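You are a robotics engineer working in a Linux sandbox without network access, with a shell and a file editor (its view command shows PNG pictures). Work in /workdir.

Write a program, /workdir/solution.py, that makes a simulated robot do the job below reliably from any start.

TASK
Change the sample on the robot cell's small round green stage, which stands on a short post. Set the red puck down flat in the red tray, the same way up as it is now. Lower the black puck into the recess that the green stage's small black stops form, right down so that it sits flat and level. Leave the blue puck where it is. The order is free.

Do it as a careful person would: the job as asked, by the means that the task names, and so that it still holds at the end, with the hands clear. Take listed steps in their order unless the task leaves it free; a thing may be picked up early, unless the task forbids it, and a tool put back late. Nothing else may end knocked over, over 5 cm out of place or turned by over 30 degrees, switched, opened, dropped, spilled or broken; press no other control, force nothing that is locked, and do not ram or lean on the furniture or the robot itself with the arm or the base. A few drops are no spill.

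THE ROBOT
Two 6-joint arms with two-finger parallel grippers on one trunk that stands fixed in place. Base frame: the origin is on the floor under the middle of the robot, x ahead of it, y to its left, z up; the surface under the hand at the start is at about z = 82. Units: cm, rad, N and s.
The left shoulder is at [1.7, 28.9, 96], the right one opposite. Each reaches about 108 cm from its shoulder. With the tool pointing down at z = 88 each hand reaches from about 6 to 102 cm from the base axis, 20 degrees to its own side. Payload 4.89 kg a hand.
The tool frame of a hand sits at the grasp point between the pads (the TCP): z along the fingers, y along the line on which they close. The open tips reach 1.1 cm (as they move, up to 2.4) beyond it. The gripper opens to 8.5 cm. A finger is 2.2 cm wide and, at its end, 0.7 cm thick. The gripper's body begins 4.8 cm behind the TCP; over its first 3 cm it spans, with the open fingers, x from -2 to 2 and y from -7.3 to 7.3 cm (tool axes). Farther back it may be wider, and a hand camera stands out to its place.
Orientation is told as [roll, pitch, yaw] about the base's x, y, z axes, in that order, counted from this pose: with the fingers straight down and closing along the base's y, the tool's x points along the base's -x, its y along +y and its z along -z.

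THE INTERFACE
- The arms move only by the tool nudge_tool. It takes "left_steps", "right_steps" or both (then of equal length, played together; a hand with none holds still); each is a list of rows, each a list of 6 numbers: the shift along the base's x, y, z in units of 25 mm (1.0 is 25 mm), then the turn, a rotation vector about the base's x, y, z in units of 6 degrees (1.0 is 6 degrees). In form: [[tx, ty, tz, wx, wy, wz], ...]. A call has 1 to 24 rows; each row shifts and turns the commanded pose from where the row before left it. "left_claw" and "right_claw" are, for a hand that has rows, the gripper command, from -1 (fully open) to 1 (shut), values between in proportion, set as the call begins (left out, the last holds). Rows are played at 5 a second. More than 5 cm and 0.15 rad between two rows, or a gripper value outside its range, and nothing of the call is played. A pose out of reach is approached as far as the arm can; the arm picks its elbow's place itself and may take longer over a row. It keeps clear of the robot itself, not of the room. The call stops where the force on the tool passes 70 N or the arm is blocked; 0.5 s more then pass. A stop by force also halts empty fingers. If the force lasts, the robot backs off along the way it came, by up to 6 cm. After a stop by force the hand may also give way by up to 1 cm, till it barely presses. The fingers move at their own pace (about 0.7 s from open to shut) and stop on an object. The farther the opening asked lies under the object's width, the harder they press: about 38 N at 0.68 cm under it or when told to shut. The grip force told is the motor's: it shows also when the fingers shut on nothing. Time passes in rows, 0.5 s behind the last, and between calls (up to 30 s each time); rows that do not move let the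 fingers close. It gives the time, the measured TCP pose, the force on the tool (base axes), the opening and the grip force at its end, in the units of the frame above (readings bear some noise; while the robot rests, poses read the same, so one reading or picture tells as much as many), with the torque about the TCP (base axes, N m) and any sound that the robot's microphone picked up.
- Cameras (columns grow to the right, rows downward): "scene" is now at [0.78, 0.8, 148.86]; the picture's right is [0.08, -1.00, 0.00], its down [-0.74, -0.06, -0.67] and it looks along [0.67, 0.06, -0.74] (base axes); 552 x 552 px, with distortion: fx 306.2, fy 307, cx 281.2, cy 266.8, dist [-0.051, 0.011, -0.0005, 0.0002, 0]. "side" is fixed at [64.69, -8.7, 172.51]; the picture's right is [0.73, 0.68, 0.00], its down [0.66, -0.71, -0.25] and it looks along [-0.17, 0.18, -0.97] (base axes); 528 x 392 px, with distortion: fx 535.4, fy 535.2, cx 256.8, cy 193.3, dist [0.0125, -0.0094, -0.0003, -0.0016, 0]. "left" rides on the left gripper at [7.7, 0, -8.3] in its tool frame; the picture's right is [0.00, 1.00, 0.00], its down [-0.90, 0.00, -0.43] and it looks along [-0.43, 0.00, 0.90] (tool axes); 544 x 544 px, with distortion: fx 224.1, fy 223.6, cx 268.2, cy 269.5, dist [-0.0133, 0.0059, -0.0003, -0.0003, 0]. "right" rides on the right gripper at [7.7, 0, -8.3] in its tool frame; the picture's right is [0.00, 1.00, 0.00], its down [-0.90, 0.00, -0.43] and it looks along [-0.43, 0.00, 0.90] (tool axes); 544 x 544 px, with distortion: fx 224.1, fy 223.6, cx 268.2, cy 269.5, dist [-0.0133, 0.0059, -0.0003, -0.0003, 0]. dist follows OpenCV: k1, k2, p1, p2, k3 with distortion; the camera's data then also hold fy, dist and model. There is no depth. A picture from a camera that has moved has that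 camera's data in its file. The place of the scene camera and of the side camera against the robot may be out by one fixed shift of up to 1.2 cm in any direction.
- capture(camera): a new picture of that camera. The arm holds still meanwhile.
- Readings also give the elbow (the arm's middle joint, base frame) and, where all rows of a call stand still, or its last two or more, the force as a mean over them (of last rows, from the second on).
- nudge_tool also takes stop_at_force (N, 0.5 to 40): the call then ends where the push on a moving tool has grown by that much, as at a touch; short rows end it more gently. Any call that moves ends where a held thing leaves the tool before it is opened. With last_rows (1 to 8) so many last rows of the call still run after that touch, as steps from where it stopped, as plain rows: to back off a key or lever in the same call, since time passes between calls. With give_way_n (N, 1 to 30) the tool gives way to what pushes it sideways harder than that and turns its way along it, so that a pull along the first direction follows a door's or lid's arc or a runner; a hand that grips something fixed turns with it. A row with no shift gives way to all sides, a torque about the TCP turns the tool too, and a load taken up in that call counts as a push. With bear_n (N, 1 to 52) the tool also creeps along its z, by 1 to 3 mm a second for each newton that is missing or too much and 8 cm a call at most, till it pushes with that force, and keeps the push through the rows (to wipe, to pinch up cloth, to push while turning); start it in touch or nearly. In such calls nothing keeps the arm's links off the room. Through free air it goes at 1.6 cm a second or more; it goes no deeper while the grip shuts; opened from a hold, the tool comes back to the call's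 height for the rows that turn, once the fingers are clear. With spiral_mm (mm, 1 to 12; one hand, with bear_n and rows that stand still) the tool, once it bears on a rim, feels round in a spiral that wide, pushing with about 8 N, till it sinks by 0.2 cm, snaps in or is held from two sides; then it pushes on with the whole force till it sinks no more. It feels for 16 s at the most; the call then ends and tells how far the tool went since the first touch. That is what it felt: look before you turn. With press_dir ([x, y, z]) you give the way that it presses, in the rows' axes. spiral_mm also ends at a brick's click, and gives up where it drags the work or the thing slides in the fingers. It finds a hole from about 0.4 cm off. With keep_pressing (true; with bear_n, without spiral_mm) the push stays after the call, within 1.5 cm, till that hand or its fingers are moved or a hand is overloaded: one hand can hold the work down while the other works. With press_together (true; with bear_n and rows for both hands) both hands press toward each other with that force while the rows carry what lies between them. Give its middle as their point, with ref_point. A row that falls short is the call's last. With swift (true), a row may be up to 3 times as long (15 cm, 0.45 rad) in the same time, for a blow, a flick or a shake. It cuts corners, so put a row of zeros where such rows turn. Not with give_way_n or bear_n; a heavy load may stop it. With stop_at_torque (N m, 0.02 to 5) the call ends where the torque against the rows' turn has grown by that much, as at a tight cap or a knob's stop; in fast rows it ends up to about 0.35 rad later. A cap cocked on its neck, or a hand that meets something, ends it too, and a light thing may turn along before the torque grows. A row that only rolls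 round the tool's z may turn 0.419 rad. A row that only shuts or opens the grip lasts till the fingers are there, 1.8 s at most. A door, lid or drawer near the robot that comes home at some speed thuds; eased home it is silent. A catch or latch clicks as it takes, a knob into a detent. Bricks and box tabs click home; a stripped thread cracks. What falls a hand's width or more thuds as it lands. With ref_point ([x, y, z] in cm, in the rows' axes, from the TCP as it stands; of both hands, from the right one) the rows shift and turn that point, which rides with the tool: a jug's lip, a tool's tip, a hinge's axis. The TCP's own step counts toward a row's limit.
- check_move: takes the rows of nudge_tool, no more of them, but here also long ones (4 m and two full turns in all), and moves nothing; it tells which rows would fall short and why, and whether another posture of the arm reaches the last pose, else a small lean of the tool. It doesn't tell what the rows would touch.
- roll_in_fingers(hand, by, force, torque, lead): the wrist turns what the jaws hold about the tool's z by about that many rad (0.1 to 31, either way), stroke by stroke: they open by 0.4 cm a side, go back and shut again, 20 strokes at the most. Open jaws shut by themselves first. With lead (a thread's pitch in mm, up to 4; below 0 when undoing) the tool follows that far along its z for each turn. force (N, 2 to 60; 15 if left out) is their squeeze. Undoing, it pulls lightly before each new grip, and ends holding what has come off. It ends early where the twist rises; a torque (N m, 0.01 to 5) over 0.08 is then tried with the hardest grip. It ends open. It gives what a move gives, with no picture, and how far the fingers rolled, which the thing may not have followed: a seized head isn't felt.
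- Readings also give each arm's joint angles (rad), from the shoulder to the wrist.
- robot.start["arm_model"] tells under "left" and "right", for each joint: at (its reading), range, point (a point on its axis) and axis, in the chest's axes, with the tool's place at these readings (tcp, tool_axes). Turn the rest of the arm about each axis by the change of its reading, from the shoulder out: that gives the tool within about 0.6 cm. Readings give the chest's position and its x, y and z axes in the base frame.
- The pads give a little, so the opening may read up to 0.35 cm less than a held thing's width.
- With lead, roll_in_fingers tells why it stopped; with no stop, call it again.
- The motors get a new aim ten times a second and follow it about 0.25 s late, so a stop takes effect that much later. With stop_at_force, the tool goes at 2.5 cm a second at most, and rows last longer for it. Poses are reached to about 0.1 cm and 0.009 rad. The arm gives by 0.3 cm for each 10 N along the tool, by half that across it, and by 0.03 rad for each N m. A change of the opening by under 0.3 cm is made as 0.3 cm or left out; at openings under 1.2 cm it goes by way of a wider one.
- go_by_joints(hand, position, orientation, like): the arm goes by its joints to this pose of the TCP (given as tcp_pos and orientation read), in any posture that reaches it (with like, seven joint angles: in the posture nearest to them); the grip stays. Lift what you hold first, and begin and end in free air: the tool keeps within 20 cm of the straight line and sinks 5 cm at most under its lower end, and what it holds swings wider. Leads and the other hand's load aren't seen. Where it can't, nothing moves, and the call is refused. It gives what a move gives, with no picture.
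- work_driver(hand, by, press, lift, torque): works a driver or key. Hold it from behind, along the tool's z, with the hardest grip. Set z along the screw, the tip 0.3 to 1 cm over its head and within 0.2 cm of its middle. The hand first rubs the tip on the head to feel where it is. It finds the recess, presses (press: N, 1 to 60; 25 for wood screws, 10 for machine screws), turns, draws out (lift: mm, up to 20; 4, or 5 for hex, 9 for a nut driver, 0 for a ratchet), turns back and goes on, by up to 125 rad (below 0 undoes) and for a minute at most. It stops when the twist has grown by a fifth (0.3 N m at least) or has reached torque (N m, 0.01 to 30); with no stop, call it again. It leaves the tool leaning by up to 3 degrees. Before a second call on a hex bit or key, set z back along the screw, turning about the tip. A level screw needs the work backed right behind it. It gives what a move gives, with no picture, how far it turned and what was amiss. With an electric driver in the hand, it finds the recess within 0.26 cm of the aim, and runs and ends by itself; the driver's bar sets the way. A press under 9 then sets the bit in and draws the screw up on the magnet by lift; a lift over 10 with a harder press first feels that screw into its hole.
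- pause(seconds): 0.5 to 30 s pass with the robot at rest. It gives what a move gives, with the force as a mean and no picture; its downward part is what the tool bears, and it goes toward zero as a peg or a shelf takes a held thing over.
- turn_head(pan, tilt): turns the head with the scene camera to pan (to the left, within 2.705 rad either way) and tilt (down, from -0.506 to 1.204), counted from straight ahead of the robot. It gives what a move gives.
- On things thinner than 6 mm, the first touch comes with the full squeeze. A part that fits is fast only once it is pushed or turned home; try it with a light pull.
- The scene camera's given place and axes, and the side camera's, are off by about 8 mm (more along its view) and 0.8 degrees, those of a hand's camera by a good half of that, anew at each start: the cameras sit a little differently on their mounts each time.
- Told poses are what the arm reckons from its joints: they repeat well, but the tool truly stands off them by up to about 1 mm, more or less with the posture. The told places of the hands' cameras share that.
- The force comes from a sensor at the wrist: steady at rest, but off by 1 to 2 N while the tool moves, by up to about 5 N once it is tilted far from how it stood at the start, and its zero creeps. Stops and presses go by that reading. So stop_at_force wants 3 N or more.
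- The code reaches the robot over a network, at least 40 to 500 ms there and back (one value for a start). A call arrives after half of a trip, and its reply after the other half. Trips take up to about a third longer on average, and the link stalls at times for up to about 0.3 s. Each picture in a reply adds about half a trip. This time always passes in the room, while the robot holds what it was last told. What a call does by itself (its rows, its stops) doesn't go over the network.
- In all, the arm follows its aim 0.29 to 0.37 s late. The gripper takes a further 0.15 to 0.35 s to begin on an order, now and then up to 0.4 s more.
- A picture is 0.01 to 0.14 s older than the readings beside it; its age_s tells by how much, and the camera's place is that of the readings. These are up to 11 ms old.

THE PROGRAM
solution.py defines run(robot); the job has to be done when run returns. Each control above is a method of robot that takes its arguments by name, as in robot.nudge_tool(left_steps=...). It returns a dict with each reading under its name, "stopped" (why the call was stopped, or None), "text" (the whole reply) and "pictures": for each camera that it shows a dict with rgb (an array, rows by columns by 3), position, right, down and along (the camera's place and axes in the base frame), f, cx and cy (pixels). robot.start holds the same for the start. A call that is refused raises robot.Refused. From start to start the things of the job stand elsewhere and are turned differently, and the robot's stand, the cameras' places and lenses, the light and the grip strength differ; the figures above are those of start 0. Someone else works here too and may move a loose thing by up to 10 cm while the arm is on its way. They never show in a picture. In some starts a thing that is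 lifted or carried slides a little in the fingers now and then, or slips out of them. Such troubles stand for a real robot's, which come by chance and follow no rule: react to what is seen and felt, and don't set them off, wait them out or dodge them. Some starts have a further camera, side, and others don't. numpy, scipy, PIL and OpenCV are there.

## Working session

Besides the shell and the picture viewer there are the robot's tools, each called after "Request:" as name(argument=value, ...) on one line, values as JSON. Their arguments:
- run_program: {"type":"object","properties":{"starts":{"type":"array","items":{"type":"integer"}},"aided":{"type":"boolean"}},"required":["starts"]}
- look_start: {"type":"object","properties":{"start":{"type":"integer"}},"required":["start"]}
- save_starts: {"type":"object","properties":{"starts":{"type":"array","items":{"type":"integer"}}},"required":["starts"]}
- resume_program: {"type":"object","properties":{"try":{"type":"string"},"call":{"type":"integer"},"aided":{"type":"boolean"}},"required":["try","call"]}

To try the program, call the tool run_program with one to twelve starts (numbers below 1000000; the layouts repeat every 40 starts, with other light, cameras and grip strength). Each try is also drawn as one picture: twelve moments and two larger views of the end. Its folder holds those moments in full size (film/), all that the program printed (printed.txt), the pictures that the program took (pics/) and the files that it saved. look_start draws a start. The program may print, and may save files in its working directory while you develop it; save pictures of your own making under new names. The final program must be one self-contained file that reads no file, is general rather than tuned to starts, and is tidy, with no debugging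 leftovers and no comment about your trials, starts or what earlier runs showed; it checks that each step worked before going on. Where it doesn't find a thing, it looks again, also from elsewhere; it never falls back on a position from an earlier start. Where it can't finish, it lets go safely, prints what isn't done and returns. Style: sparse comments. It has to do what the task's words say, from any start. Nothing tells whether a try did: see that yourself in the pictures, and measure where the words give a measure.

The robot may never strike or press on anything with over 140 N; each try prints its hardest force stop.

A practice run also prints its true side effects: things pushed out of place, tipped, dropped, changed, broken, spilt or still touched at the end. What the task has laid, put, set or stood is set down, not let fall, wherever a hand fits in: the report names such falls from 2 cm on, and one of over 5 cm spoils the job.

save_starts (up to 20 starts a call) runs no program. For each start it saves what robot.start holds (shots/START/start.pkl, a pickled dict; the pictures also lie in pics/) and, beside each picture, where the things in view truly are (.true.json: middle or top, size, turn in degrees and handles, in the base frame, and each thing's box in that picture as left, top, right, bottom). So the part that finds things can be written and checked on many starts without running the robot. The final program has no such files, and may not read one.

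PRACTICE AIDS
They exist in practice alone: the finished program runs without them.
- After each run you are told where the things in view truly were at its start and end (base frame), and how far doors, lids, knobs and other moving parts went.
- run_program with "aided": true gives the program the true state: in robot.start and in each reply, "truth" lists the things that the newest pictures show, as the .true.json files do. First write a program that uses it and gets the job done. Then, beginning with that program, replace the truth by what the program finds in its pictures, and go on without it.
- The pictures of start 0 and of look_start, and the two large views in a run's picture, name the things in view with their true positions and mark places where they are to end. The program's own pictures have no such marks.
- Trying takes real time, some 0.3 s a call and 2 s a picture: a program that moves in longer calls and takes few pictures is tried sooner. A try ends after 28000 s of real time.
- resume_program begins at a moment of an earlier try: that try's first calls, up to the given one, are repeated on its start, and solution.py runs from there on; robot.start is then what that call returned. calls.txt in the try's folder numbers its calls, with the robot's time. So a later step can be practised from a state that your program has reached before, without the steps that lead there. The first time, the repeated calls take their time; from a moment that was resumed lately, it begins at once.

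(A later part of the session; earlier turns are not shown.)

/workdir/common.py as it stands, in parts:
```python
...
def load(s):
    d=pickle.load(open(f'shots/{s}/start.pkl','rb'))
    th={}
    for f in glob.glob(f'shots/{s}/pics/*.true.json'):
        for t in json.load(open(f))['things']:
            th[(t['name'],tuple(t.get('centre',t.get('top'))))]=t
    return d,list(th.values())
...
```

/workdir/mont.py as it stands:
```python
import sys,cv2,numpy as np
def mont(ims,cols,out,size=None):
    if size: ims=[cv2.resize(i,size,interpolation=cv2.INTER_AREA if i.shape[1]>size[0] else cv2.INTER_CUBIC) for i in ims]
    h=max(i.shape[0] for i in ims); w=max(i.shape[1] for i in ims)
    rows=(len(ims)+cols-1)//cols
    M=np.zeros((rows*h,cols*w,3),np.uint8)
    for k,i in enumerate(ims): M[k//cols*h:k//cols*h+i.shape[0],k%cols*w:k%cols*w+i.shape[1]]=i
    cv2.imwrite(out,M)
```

View /workdir/v/a.png

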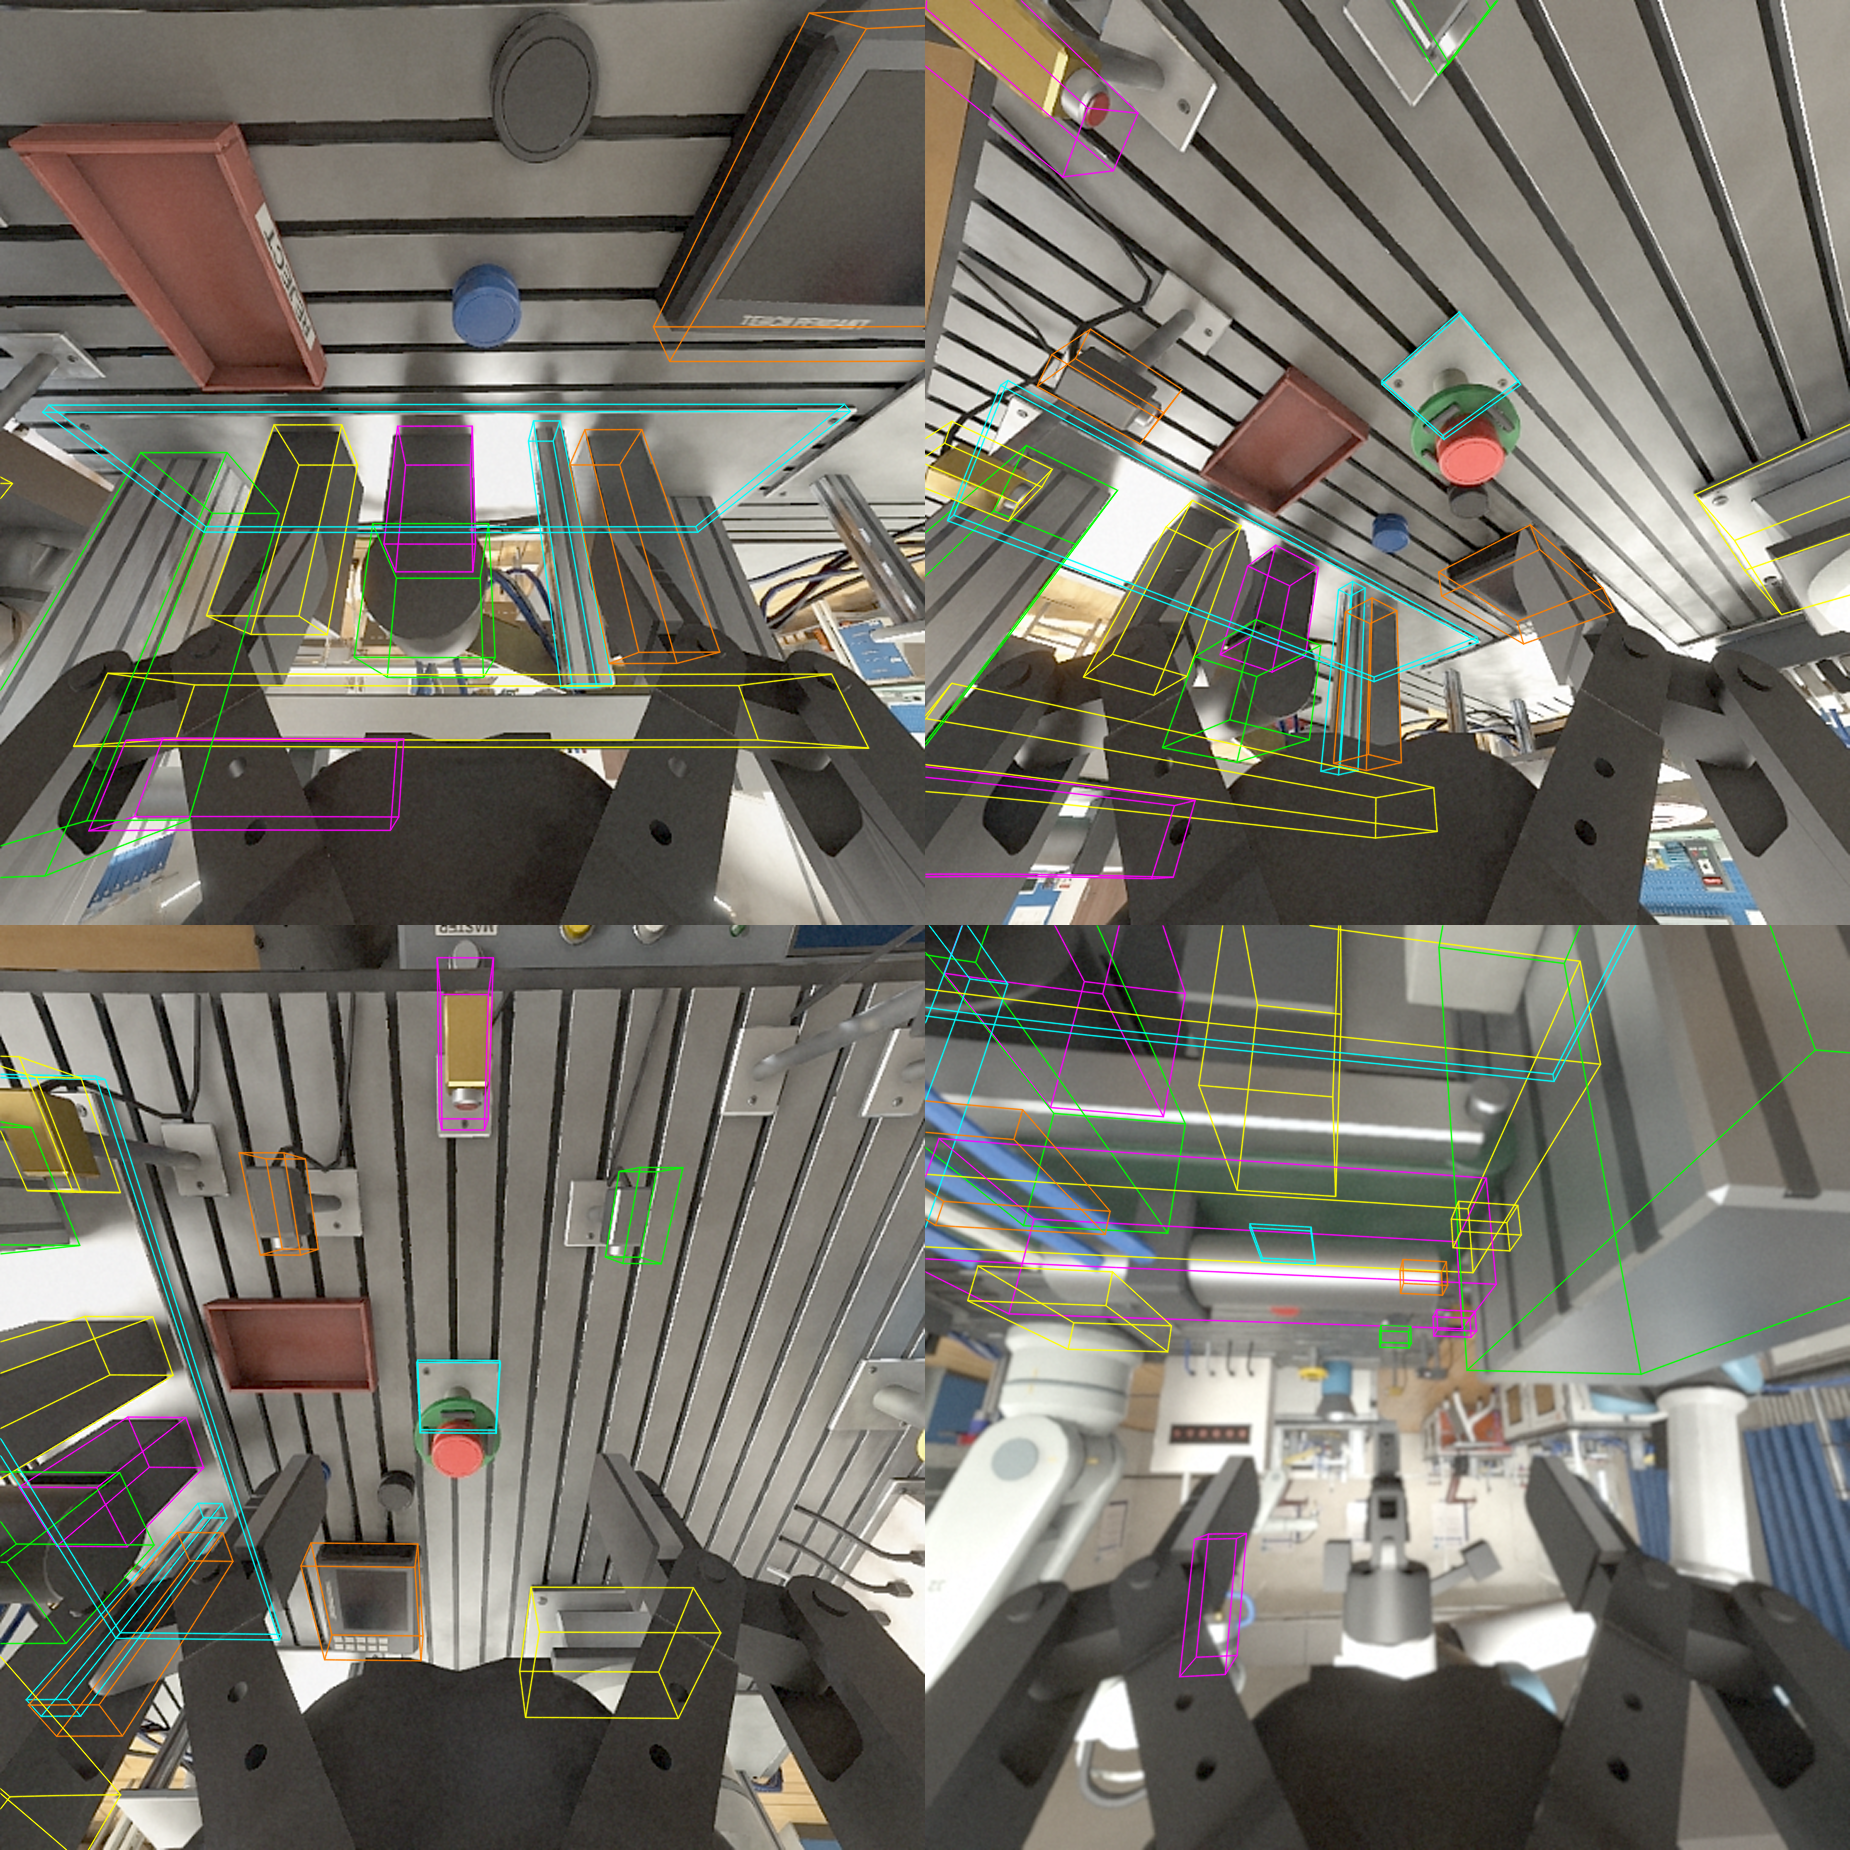

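View /workdir/v/b.png

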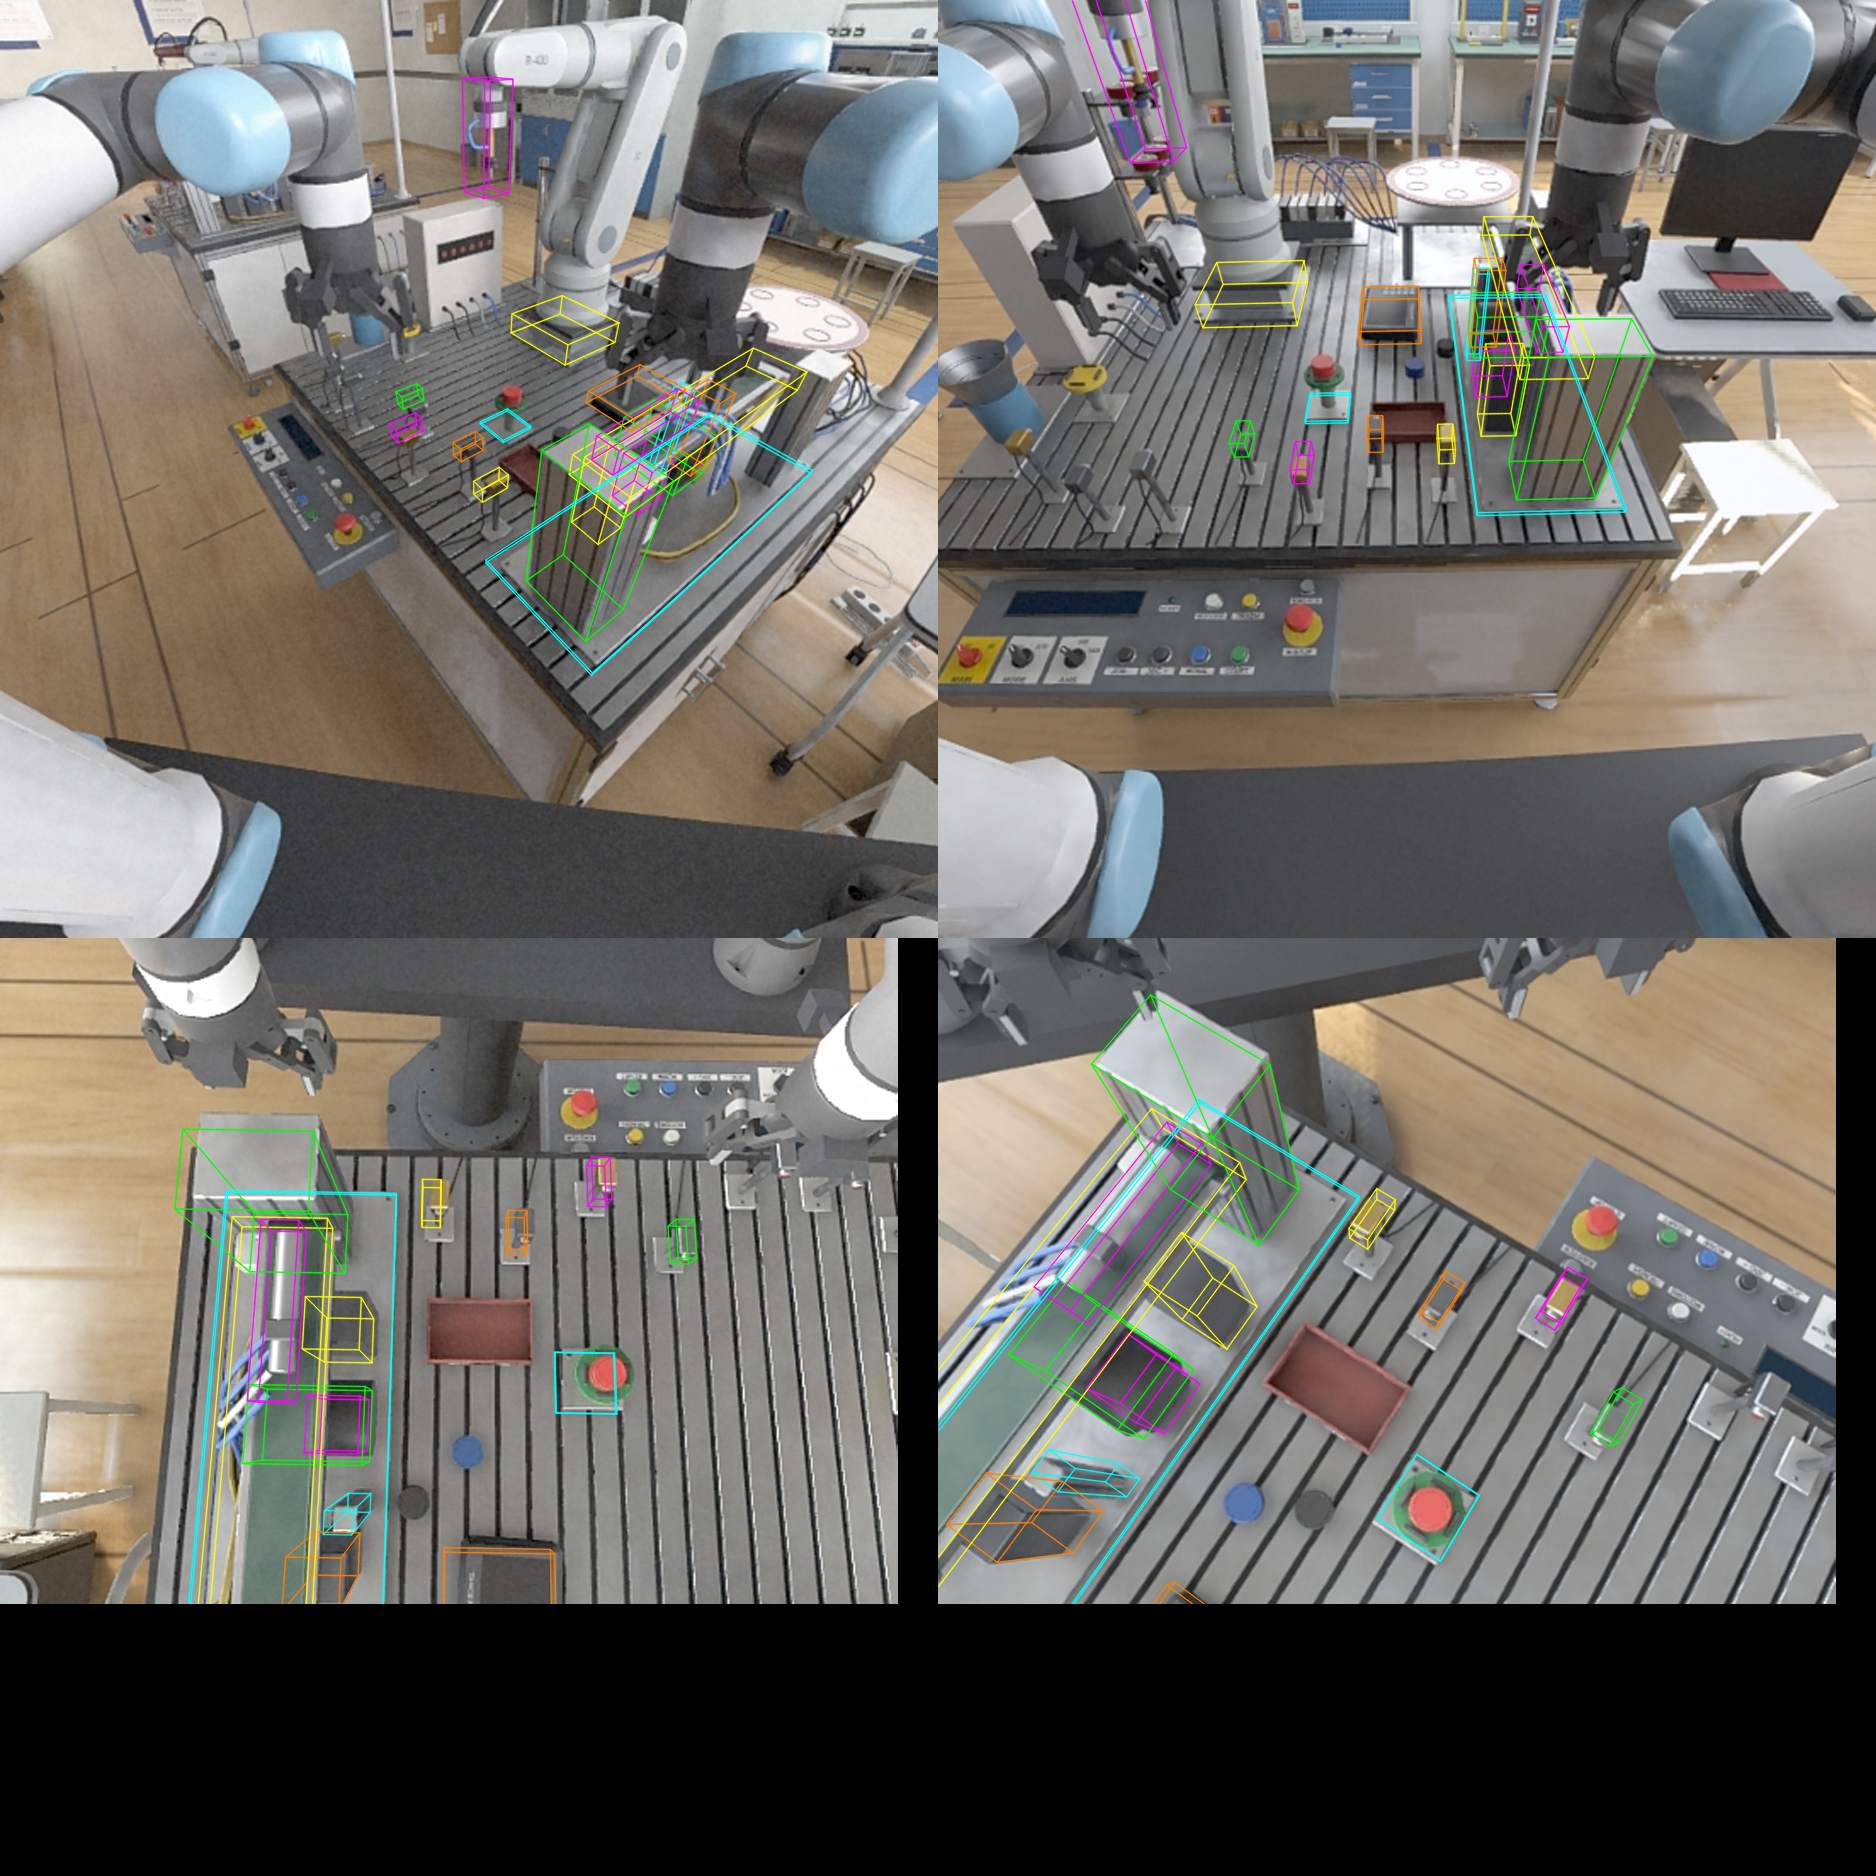

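```bash
cd /workdir; cat > solution.py <<'E'
import numpy as np, pickle, time
from scipy.spatial.transform import Rotation as Rot
R0=np.diag([-1.,1,-1])
def run(robot):
    st={'r':robot.start}; log=[]
    th=robot.start['truth']
    n=[t for t in th if 'nest' in t['name']][0]; o=np.array(n['top'][:2]+[0]); a=n['yaw']
    C=Rot.from_euler('z',a,degrees=True).as_matrix()
    cell=lambda x,y,z:o+C@[x,y,z]
    def pose(h):
        r=st['r']; return np.array(r[h+'_tcp_pos']), Rot.from_euler('xyz',r[h+'_orientation']).as_matrix()@R0
    def show(tag,h='left'):
        r=st['r']; print(tag,r[h+'_tcp_pos'],r[h+'_orientation'],r['stopped'],r['clock'],'w',r[h+'_grip_width'],r[h+'_grasp_force'],r[h+'_force'],r[h+'_ft_torque'],[k for k in r if 'sound' in k.lower() or 'heard' in k.lower()])
    def move(h,p,R,claw=None,step=2.5,**kw):
        p0,Ra=pose(h); w=Rot.from_matrix(R@Ra.T).as_rotvec(); d=np.array(p)-p0
        n=int(max(2,np.ceil(np.linalg.norm(d)/step),np.ceil(np.linalg.norm(w)/0.1)))
        kw[h+'_steps']=[list(d/n/2.5)+list(w/n/np.radians(6))]*n
        if claw is not None: kw[h+'_claw']=claw
        st['r']=r=robot.nudge_tool(**kw); show(f'move {np.round(p,2)}',h)
        return r
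    def rows(rs,**kw):
        st['r']=robot.nudge_tool(left_steps=rs,**kw); show(f'rows {rs[0]} {kw}')
    def pause(): st['r']=robot.pause(seconds=0.5); show('pause')
    def ori(yaw,lean=0):
        return C@Rot.from_euler('z',yaw,degrees=True).as_matrix()@Rot.from_euler('y',-lean,degrees=True).as_matrix()@R0
    def snap(h,tag):
        r=robot.capture(camera=h); log.append((tag,h,r['pictures'][h],{k:v for k,v in st['r'].items() if k!='pictures'},r['truth'])); print('  ',[(t['centre'],t['tilt']) for t in r['truth'] if 'workp' in t['name']]); return r
    cl=lambda w:1-2*w/8.5
    Z=[0]*6
    move('right',[35,-45,122],R0)
    L='left'
    move(L,cell(-3,10,100),ori(-30),cl(4)); pause(); pause()
    for i in range(3): rows([Z])
    for i in range(4): rows([[0.02,0,0,0,0,0]])
    pause()
    move(L,cell(-3,10.3,86),ori(-30)); pause()
    r=move(L,cell(-3,10.3,83.5),ori(-30),step=.15,stop_at_force=4); print(r['text']); pause(); pause()
    rows([Z]); rows([[0,0,.4,0,0,0]])
    move(L,cell(-3,10,99),ori(-30),cl(6.5))
    move(L,cell(0,0,99),ori(0)); snap(L,'above')
    move(L,cell(0,0,93.2),ori(0)); snap(L,'open')
    rows([Z],left_claw=1); pause(); snap(L,'grip')
    move(L,cell(0,0,96),ori(0)); pause(); snap(L,'lift')
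    move(L,cell(0,-8,96),ori(0)); snap(L,'carry')
    move(L,cell(-6,-14.9,96),ori(-80)); snap(L,'overtray')
    move(L,cell(-6,-14.9,87),ori(-80)); snap(L,'lowtray')
    r=move(L,cell(-6,-14.9,85),ori(-80),step=.15,stop_at_force=4); pause()
    rows([Z],left_claw=cl(5.4)); snap(L,'released')
    move(L,cell(-6,-14.9,97),ori(-80)); snap(L,'left')
    move(L,cell(0,0,98),ori(0),cl(4.4)); snap(L,'empty')
    move(L,cell(0,0,94),ori(0))
    r=move(L,cell(0,0,91.5),ori(0),step=.15,stop_at_force=4); pause()
    move(L,cell(0,0,98),ori(0),cl(6.5))
    move(L,cell(11.3,-6.8,92),ori(-40,20));snap(L,'black')
    move(L,cell(11.3,-6.8,85.2)+C@Rot.from_euler('z',-40,degrees=True).apply([-.53,0,0]),ori(-40,20));snap(L,'blackopen')
    rows([Z],left_claw=1); pause(); snap(L,'grip')
    move(L,cell(11.3,-6.8,96),ori(-40,20)); snap(L,'lift')
    move(L,cell(-.53,0,95),ori(0,20)); snap(L,'over')
    r=move(L,cell(-.53,0,92.5),ori(0,20),step=.15,stop_at_force=4); pause(); snap(L,'down')
    rows([Z],left_claw=cl(6)); snap(L,'released')
    move(L,cell(0,0,98),ori(0,0),-1); snap(L,'end')
    pickle.dump(log,open('log.pkl','wb'))
E
```

```text
(no output)
```

Request:
run_program(starts=[22], aided=true)

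```text
start 22: the program ran to its end; ended at 86 s after 66 calls; force stops 0; side effects: none; picture: runs/005_start22/film.png
truly, at the start (base frame, cm): round workpiece middle [68.5, 14.5, 91.2], turned -5.0 degrees; reject tray top [61.4, 0.1, 82.4], turned 85.0 degrees; round workpiece middle [79.2, 6.7, 83.2], turned 87.0 degrees; first cell pick-up nest top [68.5, 14.5, 90.0], turned -5.0 degrees; first robot wrist middle [81.5, 35.1, 143.0], turned to 0.0 degrees (shut -100.0, open 30.0); reject tray middle [61.4, 0.1, 83.2], turned 85.0 degrees; round workpiece middle [76.7, -2.7, 83.2], turned 20.0 degrees
truly, at the end (base frame, cm): round workpiece middle [61.1, 0.2, 83.6], turned -84.0 degrees; reject tray top [61.3, 0.1, 82.4], turned 85.0 degrees; round workpiece middle [68.7, 14.5, 91.2], turned 126.0 degrees; first cell pick-up nest top [68.5, 14.5, 90.0], turned -5.0 degrees; reject tray middle [61.3, 0.1, 83.2], turned 85.0 degrees; round workpiece middle [76.7, -2.7, 83.2], turned 20.0 degrees; teach pendant middle [97.1, 0.7, 83.7], turned -8.0 degrees; first cell master button middle [34.1, 18.1, 76.5], slid to -0.0 (shut 0.0, open 0.4); first cell teach button middle [32.5, 26.5, 76.5], slid to -0.0 (shut 0.0, open 0.4)
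truly, parts that move: first robot wrist turns from -100 (shut) to 30 (open) degrees: 0 at the start, 0 to 0 on the way, 0 at the end; first cell master button slides from 0 (shut) to 4 (open) mm: -0 at the start, -0 to -0 on the way, -0 at the end; first cell teach button slides from 0 (shut) to 4 (open) mm: -0 at the start, -0 to -0 on the way, -0 at the end; first cell motors button slides from 0 (shut) to 4 (open) mm: -0 at the start, -0 to -0 on the way, -0 at the end; first cell emergency stop slides from 0 (shut) to 10 (open) mm: 0 at the start, 0 to 0 on the way, 0 at the end; first cell start button slides from 0 (shut) to 4 (open) mm: -0 at the start, -0 to -0 on the way, -0 at the end; first cell home button slides from 0 (shut) to 4 (open) mm: -0 at the start, -0 to -0 on the way, -0 at the end; first cell jog plus button slides from 0 (shut) to 4 (open) mm: -0 at the start, -0 to -0 on the way, -0 at the end
y as much as was asked; the commanded pose now lies on the row's line, as far along as the tool got 63.0 w 4.43 0.3 [-0.4, -0.2, 1.2] [0.0, -0.05, 0.0] []
pause [68.51, 14.47, 92.75] [0.005, 0.002, -0.087] None 64.1 w 4.43 0.0 [-0.4, -0.3, 0.7] [0.03, -0.05, 0.0] []
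move [68.5 14.5 98. ] [68.49, 14.48, 97.99] [-0.002, -0.002, -0.087] None 65.5 w 6.55 0.0 [-0.4, 0.1, -1.0] [-0.01, -0.05, 0.0] []
move [79.16  6.74 92.  ] [79.18, 6.76, 91.99] [-0.001, -0.351, -0.785] None 67.9 w 6.55 0.1 [-0.2, -0.4, 0.0] [0.04, -0.03, 0.04] []
   [([61.1, 0.2, 83.6], 0), ([79.2, 6.7, 83.2], 0), ([76.7, -2.7, 83.2], 0)]
move [78.79  7.12 85.2 ] [78.7, 7.15, 85.55] [0.002, -0.335, -0.784] None 69.5 w 6.55 0.1 [-0.9, -0.8, 7.7] [0.67, 0.54, 0.08] []
   [([61.1, 0.2, 83.6], 0), ([79.2, 6.7, 83.2], 0), ([76.7, -2.7, 83.2], 0)]
rows [0, 0, 0, 0, 0, 0] {'left_claw': 1} [78.68, 7.1, 85.51] [0.0, -0.33, -0.784] None 72.2 w 3.99 40.8 [0.1, 0.2, 8.8] [0.57, 0.65, 0.04] []
pause [78.66, 7.1, 85.5] [0.0, -0.33, -0.784] None 73.3 w 3.99 40.7 [-1.4, 1.3, 9.7] [0.22, 0.29, 0.04] []
   [([61.1, 0.2, 83.6], 0), ([79.2, 6.6, 83.3], 0), ([76.7, -2.7, 83.2], 0)]
move [79.16  6.74 96.  ] [79.22, 6.71, 95.67] [0.002, -0.363, -0.785] None 75.3 w 3.99 40.6 [-0.2, -0.2, -0.9] [0.0, -0.05, 0.03] []
   [([61.1, 0.2, 83.6], 0), ([79.8, 6.2, 93.5], 2), ([76.7, -2.7, 83.2], 0)]
move [67.97 14.55 95.  ] [67.95, 14.63, 95.02] [0.0, -0.356, -0.089] None 77.6 w 3.99 40.8 [-0.6, -0.4, -0.9] [0.05, -0.11, 0.04] []
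   [([61.1, 0.2, 83.6], 0), ([68.7, 14.6, 92.8], 1), ([76.7, -2.7, 83.2], 0)]
move [67.97 14.55 92.5 ] [67.99, 14.62, 93.5] [-0.004, -0.347, -0.089] stopped in row 14 (left hand): the force on the tool changed by as much as was asked; the commanded pose now lies on the row's line, as far along as the tool got 81.2 w 3.99 40.7 [0.1, -0.4, 0.1] [0.03, -0.05, 0.03] []
pause [67.99, 14.62, 93.5] [-0.004, -0.347, -0.089] None 82.3 w 3.99 40.2 [-0.3, -0.1, -0.8] [0.01, -0.04, 0.02] []
   [([61.1, 0.2, 83.6], 0), ([68.8, 14.5, 91.3], 1), ([76.7, -2.7, 83.2], 0)]
rows [0, 0, 0, 0, 0, 0] {'left_claw': -0.41176470588235303} [67.99, 14.62, 93.5] [-0.004, -0.347, -0.089] None 83.9 w 6.05 0.1 [-0.2, 0.0, -0.6] [0.01, -0.05, 0.01] []
   [([61.1, 0.2, 83.6], 0), ([68.7, 14.5, 91.2], 0), ([76.7, -2.7, 83.2], 0)]
move [68.5 14.5 98. ] [68.44, 14.47, 98.05] [0.004, -0.004, -0.089] None 85.7 w 8.53 0.0 [-0.3, -0.3, -0.7] [0.05, -0.04, 0.0] []
   [([61.1, 0.2, 83.6], 0), ([68.7, 14.5, 91.2], 0), ([76.7, -2.7, 83.2], 0)]
```

```bash
cd /workdir; sed 's/stopped in row \([0-9]*\)[^;]*; the commanded pose now lies on the row.s line, as far along as the tool got/STOP\1/' runs/005_start22/printed.txt | head -90 | cut -c1-260; python3 - <<'E'
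from mont import *
import pickle
log=pickle.load(open('runs/005_start22/log.pkl','rb'))
def im(l):
    i=(255*(l[2]['rgb'][120:470,95:445,::-1]/255.)**0.7).astype(np.uint8).copy(); cv2.putText(i,l[0],(5,25),0,1,(0,255,255),2); return i
mont([im(l) for l in log],5,'v/a.png')
E
```

```text
move [ 35 -45 122] [34.96, -44.97, 122.0] [0.002, -0.002, 0.0] None 3.6 w 8.53 0.0 [0.2, 0.2, 0.0] [-0.03, 0.04, 0.01] []
move [ 66.38  24.72 100.  ] [66.38, 24.74, 99.99] [-0.003, 0.0, -0.613] None 6.2 w 3.99 0.0 [-0.1, -0.2, -0.4] [0.04, -0.01, 0.0] []
pause [66.36, 24.76, 100.0] [-0.003, -0.002, -0.611] None 7.3 w 3.99 0.0 [-0.3, 0.1, -0.3] [-0.01, -0.04, 0.0] []
pause [66.36, 24.76, 99.99] [-0.003, -0.002, -0.611] None 8.4 w 3.99 0.1 [-0.1, 0.2, -0.2] [-0.01, -0.03, 0.0] []
rows [0, 0, 0, 0, 0, 0] {} [66.36, 24.76, 99.99] [-0.003, -0.002, -0.611] None 9.4 w 3.99 0.0 [-0.1, -0.1, -0.3] [0.03, -0.02, 0.0] []
rows [0, 0, 0, 0, 0, 0] {} [66.36, 24.76, 99.99] [-0.003, -0.002, -0.611] None 10.4 w 3.99 0.1 [-0.2, 0.2, -0.3] [-0.02, -0.03, 0.01] []
rows [0, 0, 0, 0, 0, 0] {} [66.36, 24.76, 99.99] [-0.003, -0.002, -0.611] None 11.4 w 3.99 0.1 [0.0, 0.0, -0.3] [0.01, -0.01, 0.0] []
rows [0.02, 0, 0, 0, 0, 0] {} [66.45, 24.78, 100.01] [-0.003, -0.002, -0.611] None 12.4 w 3.99 0.1 [-0.2, 0.2, 0.1] [-0.03, -0.03, 0.01] []
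rows [0.02, 0, 0, 0, 0, 0] {} [66.46, 24.78, 100.01] [-0.003, -0.002, -0.611] None 13.4 w 3.99 0.0 [-0.3, 0.5, 0.0] [-0.06, -0.05, 0.01] []
rows [0.02, 0, 0, 0, 0, 0] {} [66.55, 24.72, 100.01] [-0.003, -0.002, -0.611] None 14.4 w 3.99 0.0 [-0.4, -0.5, 0.2] [0.08, -0.06, 0.01] []
rows [0.02, 0, 0, 0, 0, 0] {} [66.53, 24.74, 100.03] [-0.003, -0.002, -0.611] None 15.4 w 3.99 0.1 [-0.5, -0.3, 0.1] [0.05, -0.08, 0.01] []
pause [66.53, 24.74, 100.03] [-0.003, -0.002, -0.611] None 16.6 w 3.99 0.1 [-0.4, -0.5, 0.3] [0.07, -0.06, 0.01] []
move [66.41 25.02 86.  ] [66.49, 25.04, 85.96] [0.007, 0.002, -0.611] None 18.6 w 3.99 0.1 [-0.5, -0.3, 0.4] [0.05, -0.08, 0.02] []
pause [66.49, 25.05, 85.95] [0.007, 0.002, -0.611] None 19.7 w 3.99 0.0 [-0.3, -0.4, 0.5] [0.07, -0.03, 0.01] []
move [66.41 25.02 83.5 ] [66.52, 25.04, 84.21] [-0.002, 0.002, -0.611] STOP15 23.3 w 3.99 0.0 [-0.9, -0.3, 0.6] [0.02, -0.12, 0.01] []
clock: 23.3
left_tcp_pos: [66.52, 25.04, 84.21]
left_orientation: [-0.002, 0.002, -0.611]
left_force: [-0.9, -0.3, 0.6]
left_ft_torque: [0.02, -0.12, 0.01]
left_grip_width: 3.99
left_grasp_force: 0.0
left_joint angles: [0.058, 0.515, 0.0, 1.735, 2.246, 1.571, -0.553]
left_elbow: [26.79, 40.1, 133.0]
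right_tcp_pos: [34.98, -44.96, 122.01]
right_orientation: [-0.002, 0.0, 0.0]
right_force: [0.1, 0.6, -0.4]
right_ft_torque: [-0.1, 0.02, 0.01]
right_grip_width: 8.53
right_grasp_force: 0.1
right_joint angles: [-0.579, -0.518, 0.0, 1.744, 1.227, 1.571, -0.579]
right_elbow: [-11.21, -29.91, 132.91]
left joints allow a turn about the tool's z of: [2.443, -3.491]
chest position: [-0.01, -0.0, 96.0]
chest axes: [[1.0, 0.0, 0.0], [0.0, 1.0, 0.0], [0.0, 0.0, 1.0]]
head pan, tilt: [0.239, 0.801]
STOP15
pause [66.53, 25.05, 84.21] [-0.002, 0.002, -0.611] None 24.4 w 3.99 0.0 [-0.8, -0.3, 0.3] [0.04, -0.13, 0.01] []
pause [66.53, 25.05, 84.21] [-0.002, 0.002, -0.611] None 25.5 w 3.99 0.1 [-0.6, -0.4, 0.2] [0.06, -0.11, 0.01] []
rows [0, 0, 0, 0, 0, 0] {} [66.53, 25.05, 84.21] [-0.002, 0.002, -0.611] None 26.5 w 3.99 0.0 [-0.5, -0.3, 0.3] [0.05, -0.09, 0.01] []
rows [0, 0, 0.4, 0, 0, 0] {} [66.44, 25.02, 85.18] [-0.002, 0.002, -0.611] None 27.5 w 3.99 0.2 [-0.4, -0.4, -0.8] [0.06, -0.05, 0.0] []
move [66.38 24.72 99.  ] [66.4, 24.72, 99.02] [0.0, 0.0, -0.611] None 29.5 w 6.51 0.0 [-0.4, -0.3, -0.1] [0.05, -0.06, 0.0] []
move [68.5 14.5 99. ] [68.51, 14.53, 98.98] [0.002, -0.005, -0.089] None 31.5 w 6.51 0.1 [-0.6, 0.2, -0.4] [-0.05, -0.08, 0.0] []
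   [([68.5, 14.5, 91.2], 0), ([79.2, 6.7, 83.2], 0), ([76.7, -2.7, 83.2], 0)]
move [68.5 14.5 93.2] [68.52, 14.5, 93.21] [-0.002, 0.002, -0.089] None 33.1 w 6.51 0.0 [-0.3, -0.4, 0.0] [0.06, -0.05, 0.0] []
   [([68.5, 14.5, 91.2], 0), ([79.2, 6.7, 83.2], 0), ([76.7, -2.7, 83.2], 0)]
rows [0, 0, 0, 0, 0, 0] {'left_claw': 1} [68.52, 14.51, 93.22] [-0.002, 0.002, -0.089] None 35.6 w 3.99 40.7 [-0.2, -0.2, -0.2] [0.04, -0.02, 0.0] []
pause [68.52, 14.51, 93.22] [-0.002, 0.002, -0.089] None 36.7 w 3.99 41.0 [0.0, 0.0, -0.4] [0.0, -0.01, 0.01] []
   [([68.5, 14.5, 91.3], 0), ([79.2, 6.7, 83.2], 0), ([76.7, -2.7, 83.2], 0)]
move [68.5 14.5 96. ] [68.47, 14.54, 95.99] [-0.002, 0.002, -0.089] None 38.1 w 3.99 40.3 [-0.7, -0.3, -1.6] [0.04, -0.1, -0.01] []
pause [68.47, 14.53, 95.98] [-0.002, 0.002, -0.089] None 39.2 w 3.99 40.6 [-0.7, -0.3, -1.4] [0.05, -0.09, 0.0] []
   [([68.5, 14.5, 94.0], 0), ([79.2, 6.7, 83.2], 0), ([76.7, -2.7, 83.2], 0)]
move [67.8   6.53 96.  ] [67.83, 6.5, 96.02] [-0.002, 0.002, -0.08] None 41.0 w 3.99 40.1 [-0.4, 0.1, -0.5] [-0.02, -0.05, 0.0] []
   [([67.8, 6.5, 94.1], 0), ([79.2, 6.7, 83.2], 0), ([76.7, -2.7, 83.2], 0)]
move [61.22  0.18 96.  ] [61.19, 0.24, 96.01] [0.004, -0.004, -1.484] None 45.0 w 3.99 40.8 [0.4, 0.0, -0.4] [0.01, 0.06, -0.01] []
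   [([61.2, 0.3, 94.0], 0), ([79.2, 6.7, 83.2], 0), ([76.7, -2.7, 83.2], 0)]
move [61.22  0.18 87.  ] [61.23, 0.16, 86.98] [0.0, -0.002, -1.485] None 46.7 w 3.99 40.0 [-0.3, -0.4, -0.1] [0.06, -0.03, 0.0] []
   [([61.3, 0.2, 85.0], 0), ([79.2, 6.7, 83.2], 0), ([76.7, -2.7, 83.2], 0)]
move [61.22  0.18 85.  ] [61.24, 0.15, 85.64] [-0.002, 0.0, -1.485] STOP13 50.2 w 3.99 40.7 [-0.2, -0.2, 1.0] [0.05, -0.03, 0.01] []
pause [61.23, 0.15, 85.64] [0.0, 0.0, -1.485] None 51.3 w 3.99 40.3 [-0.2, -0.2, 0.2] [0.04, -0.04, 0.01] []
rows [0, 0, 0, 0, 0, 0] {'left_claw': -0.2705882352941178} [61.24, 0.14, 85.68] [0.0, -0.002, -1.485] None 52.9 w 5.44 0.1 [0.0, -0.6, 1.5] [0.05, -0.02, 0.01] []
   [([61.2, 0.2, 83.6], 0), ([79.2, 6.7, 83.2], 0), ([76.7, -2.7, 83.2], 0)]
move [61.22  0.18 97.  ] [61.23, 0.15, 96.9] [0.0, 0.007, -1.486] None 54.9 w 5.44 0.0 [-0.1, 0.0, -0.5] [0.0, -0.02, 0.0] []
   [([61.1, 0.2, 83.6], 0), ([79.2, 6.7, 83.2], 0), ([76.7, -2.7, 83.2], 0)]
move [68.5 14.5 98. ] [68.54, 14.49, 98.06] [-0.004, -0.002, -0.088] None 58.7 w 4.43 0.0 [-0.3, -0.4, -0.1] [0.06, -0.05, 0.0] []
   [([61.1, 0.2, 83.6], 0), ([79.2, 6.7, 83.2], 0), ([76.7, -2.7, 83.2], 0)]
move [68.5 14.5 94. ] [68.5, 14.46, 93.97] [0.007, 0.002, -0.079] None 60.1 w 4.43 0.0 [0.1, -0.5, 0.0] [0.06, -0.01, 0.0] []
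move [68.5 14.5 91.5] [68.51, 14.48, 92.74] [0.005, 0.002, -0.087] STOP11 63.0 w 4.43 0.3 [-0.4, -0.2, 1.2] [0.0, -0.05, 0.0] []
pause [68.51, 14.47, 92.75] [0.005, 0.002, -0.087] None 64.1 w 4.43 0.0 [-0.4, -0.3, 0.7] [0.03, -0.05, 0.0] []
move [68.5 14.5 98. ] [68.49, 14.48, 97.99] [-0.002, -0.002, -0.087] None 65.5 w 6.55 0.0 [-0.4, 0.1, -1.0] [-0.01, -0.05, 0.0] []
move [79.16  6.74 92.  ] [79.18, 6.76, 91.99] [-0.001, -0.351, -0.785] None 67.9 w 6.55 0.1 [-0.2, -0.4, 0.0] [0.04, -0.03, 0.04] []
   [([61.1, 0.2, 83.6], 0), ([79.2, 6.7, 83.2], 0), ([76.7, -2.7, 83.2], 0)]
move [78.79  7.12 85.2 ] [78.7, 7.15, 85.55] [0.002, -0.335, -0.784] None 69.5 w 6.55 0.1 [-0.9, -0.8, 7.7] [0.67, 0.54, 0.08] []
   [([61.1, 0.2, 83.6], 0), ([79.2, 6.7, 83.2], 0), ([76.7, -2.7, 83.2], 0)]
rows [0, 0, 0, 0, 0, 0] {'left_claw': 1} [78.68, 7.1, 85.51] [0.0, -0.33, -0.784] None 72.2 w 3.99 40.8 [0.1, 0.2, 8.8] [0.57, 0.65, 0.04] []
pause [78.66, 7.1, 85.5] [0.0, -0.33, -0.784] None 73.3 w 3.99 40.7 [-1.4, 1.3, 9.7] [0.22, 0.29, 0.04] []
   [([61.1, 0.2, 83.6], 0), ([79.2, 6.6, 83.3], 0), ([76.7, -2.7, 83.2], 0)]
move [79.16  6.74 96.  ] [79.22, 6.71, 95.67] [0.002, -0.363, -0.785] None 75.3 w 3.99 40.6 [-0.2, -0.2, -0.9] [0.0, -0.05, 0.03] []
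   [([61.1, 0.2, 83.6], 0), ([79.8, 6.2, 93.5], 2), ([76.7, -2.7, 83.2], 0)]
move [67.97 14.55 95.  ] [67.95, 14.63, 95.02] [0.0, -0.356, -0.089] None 77.6 w 3.99 40.8 [-0.6, -0.4, -0.9] [0.05, -0.11, 0.04] []
   [([61.1, 0.2, 83.6], 0), ([68.7, 14.6, 92.8], 1), ([76.7, -2.7, 83.2], 0)]
move [67.97 14.55 92.5 ] [67.99, 14.62, 93.5] [-0.004, -0.347, -0.089] STOP14 81.2 w 3.99 40.7 [0.1, -0.4, 0.1] [0.03, -0.05, 0.03] []
pause [67.99, 14.62, 93.5] [-0.004, -0.347, -0.089] None 82.3 w 3.99 40.2 [-0.3, -0.1, -0.8] [0.01, -0.04, 0.02] []
   [([61.1, 0.2, 83.6], 0), ([68.8, 14.5, 91.3], 1), ([76.7, -2.7, 83.2], 0)]
rows [0, 0, 0, 0, 0, 0] {'left_claw': -0.41176470588235303} [67.99, 14.62, 93.5] [-0.004, -0.347, -0.089] None 83.9 w 6.05 0.1 [-0.2, 0.0, -0.6] [0.01, -0.05, 0.01] []
   [([61.1, 0.2, 83.6], 0), ([68.7, 14.5, 91.2], 0), ([76.7, -2.7, 83.2], 0)]
move [68.5 14.5 98. ] [68.44, 14.47, 98.05] [0.004, -0.004, -0.089] None 85.7 w 8.53 0.0 [-0.3, -0.3, -0.7] [0.05, -0.04, 0.0] []
   [([61.1, 0.2, 83.6], 0), ([68.7, 14.5, 91.2], 0), ([76.7, -2.7, 83.2], 0)]
```

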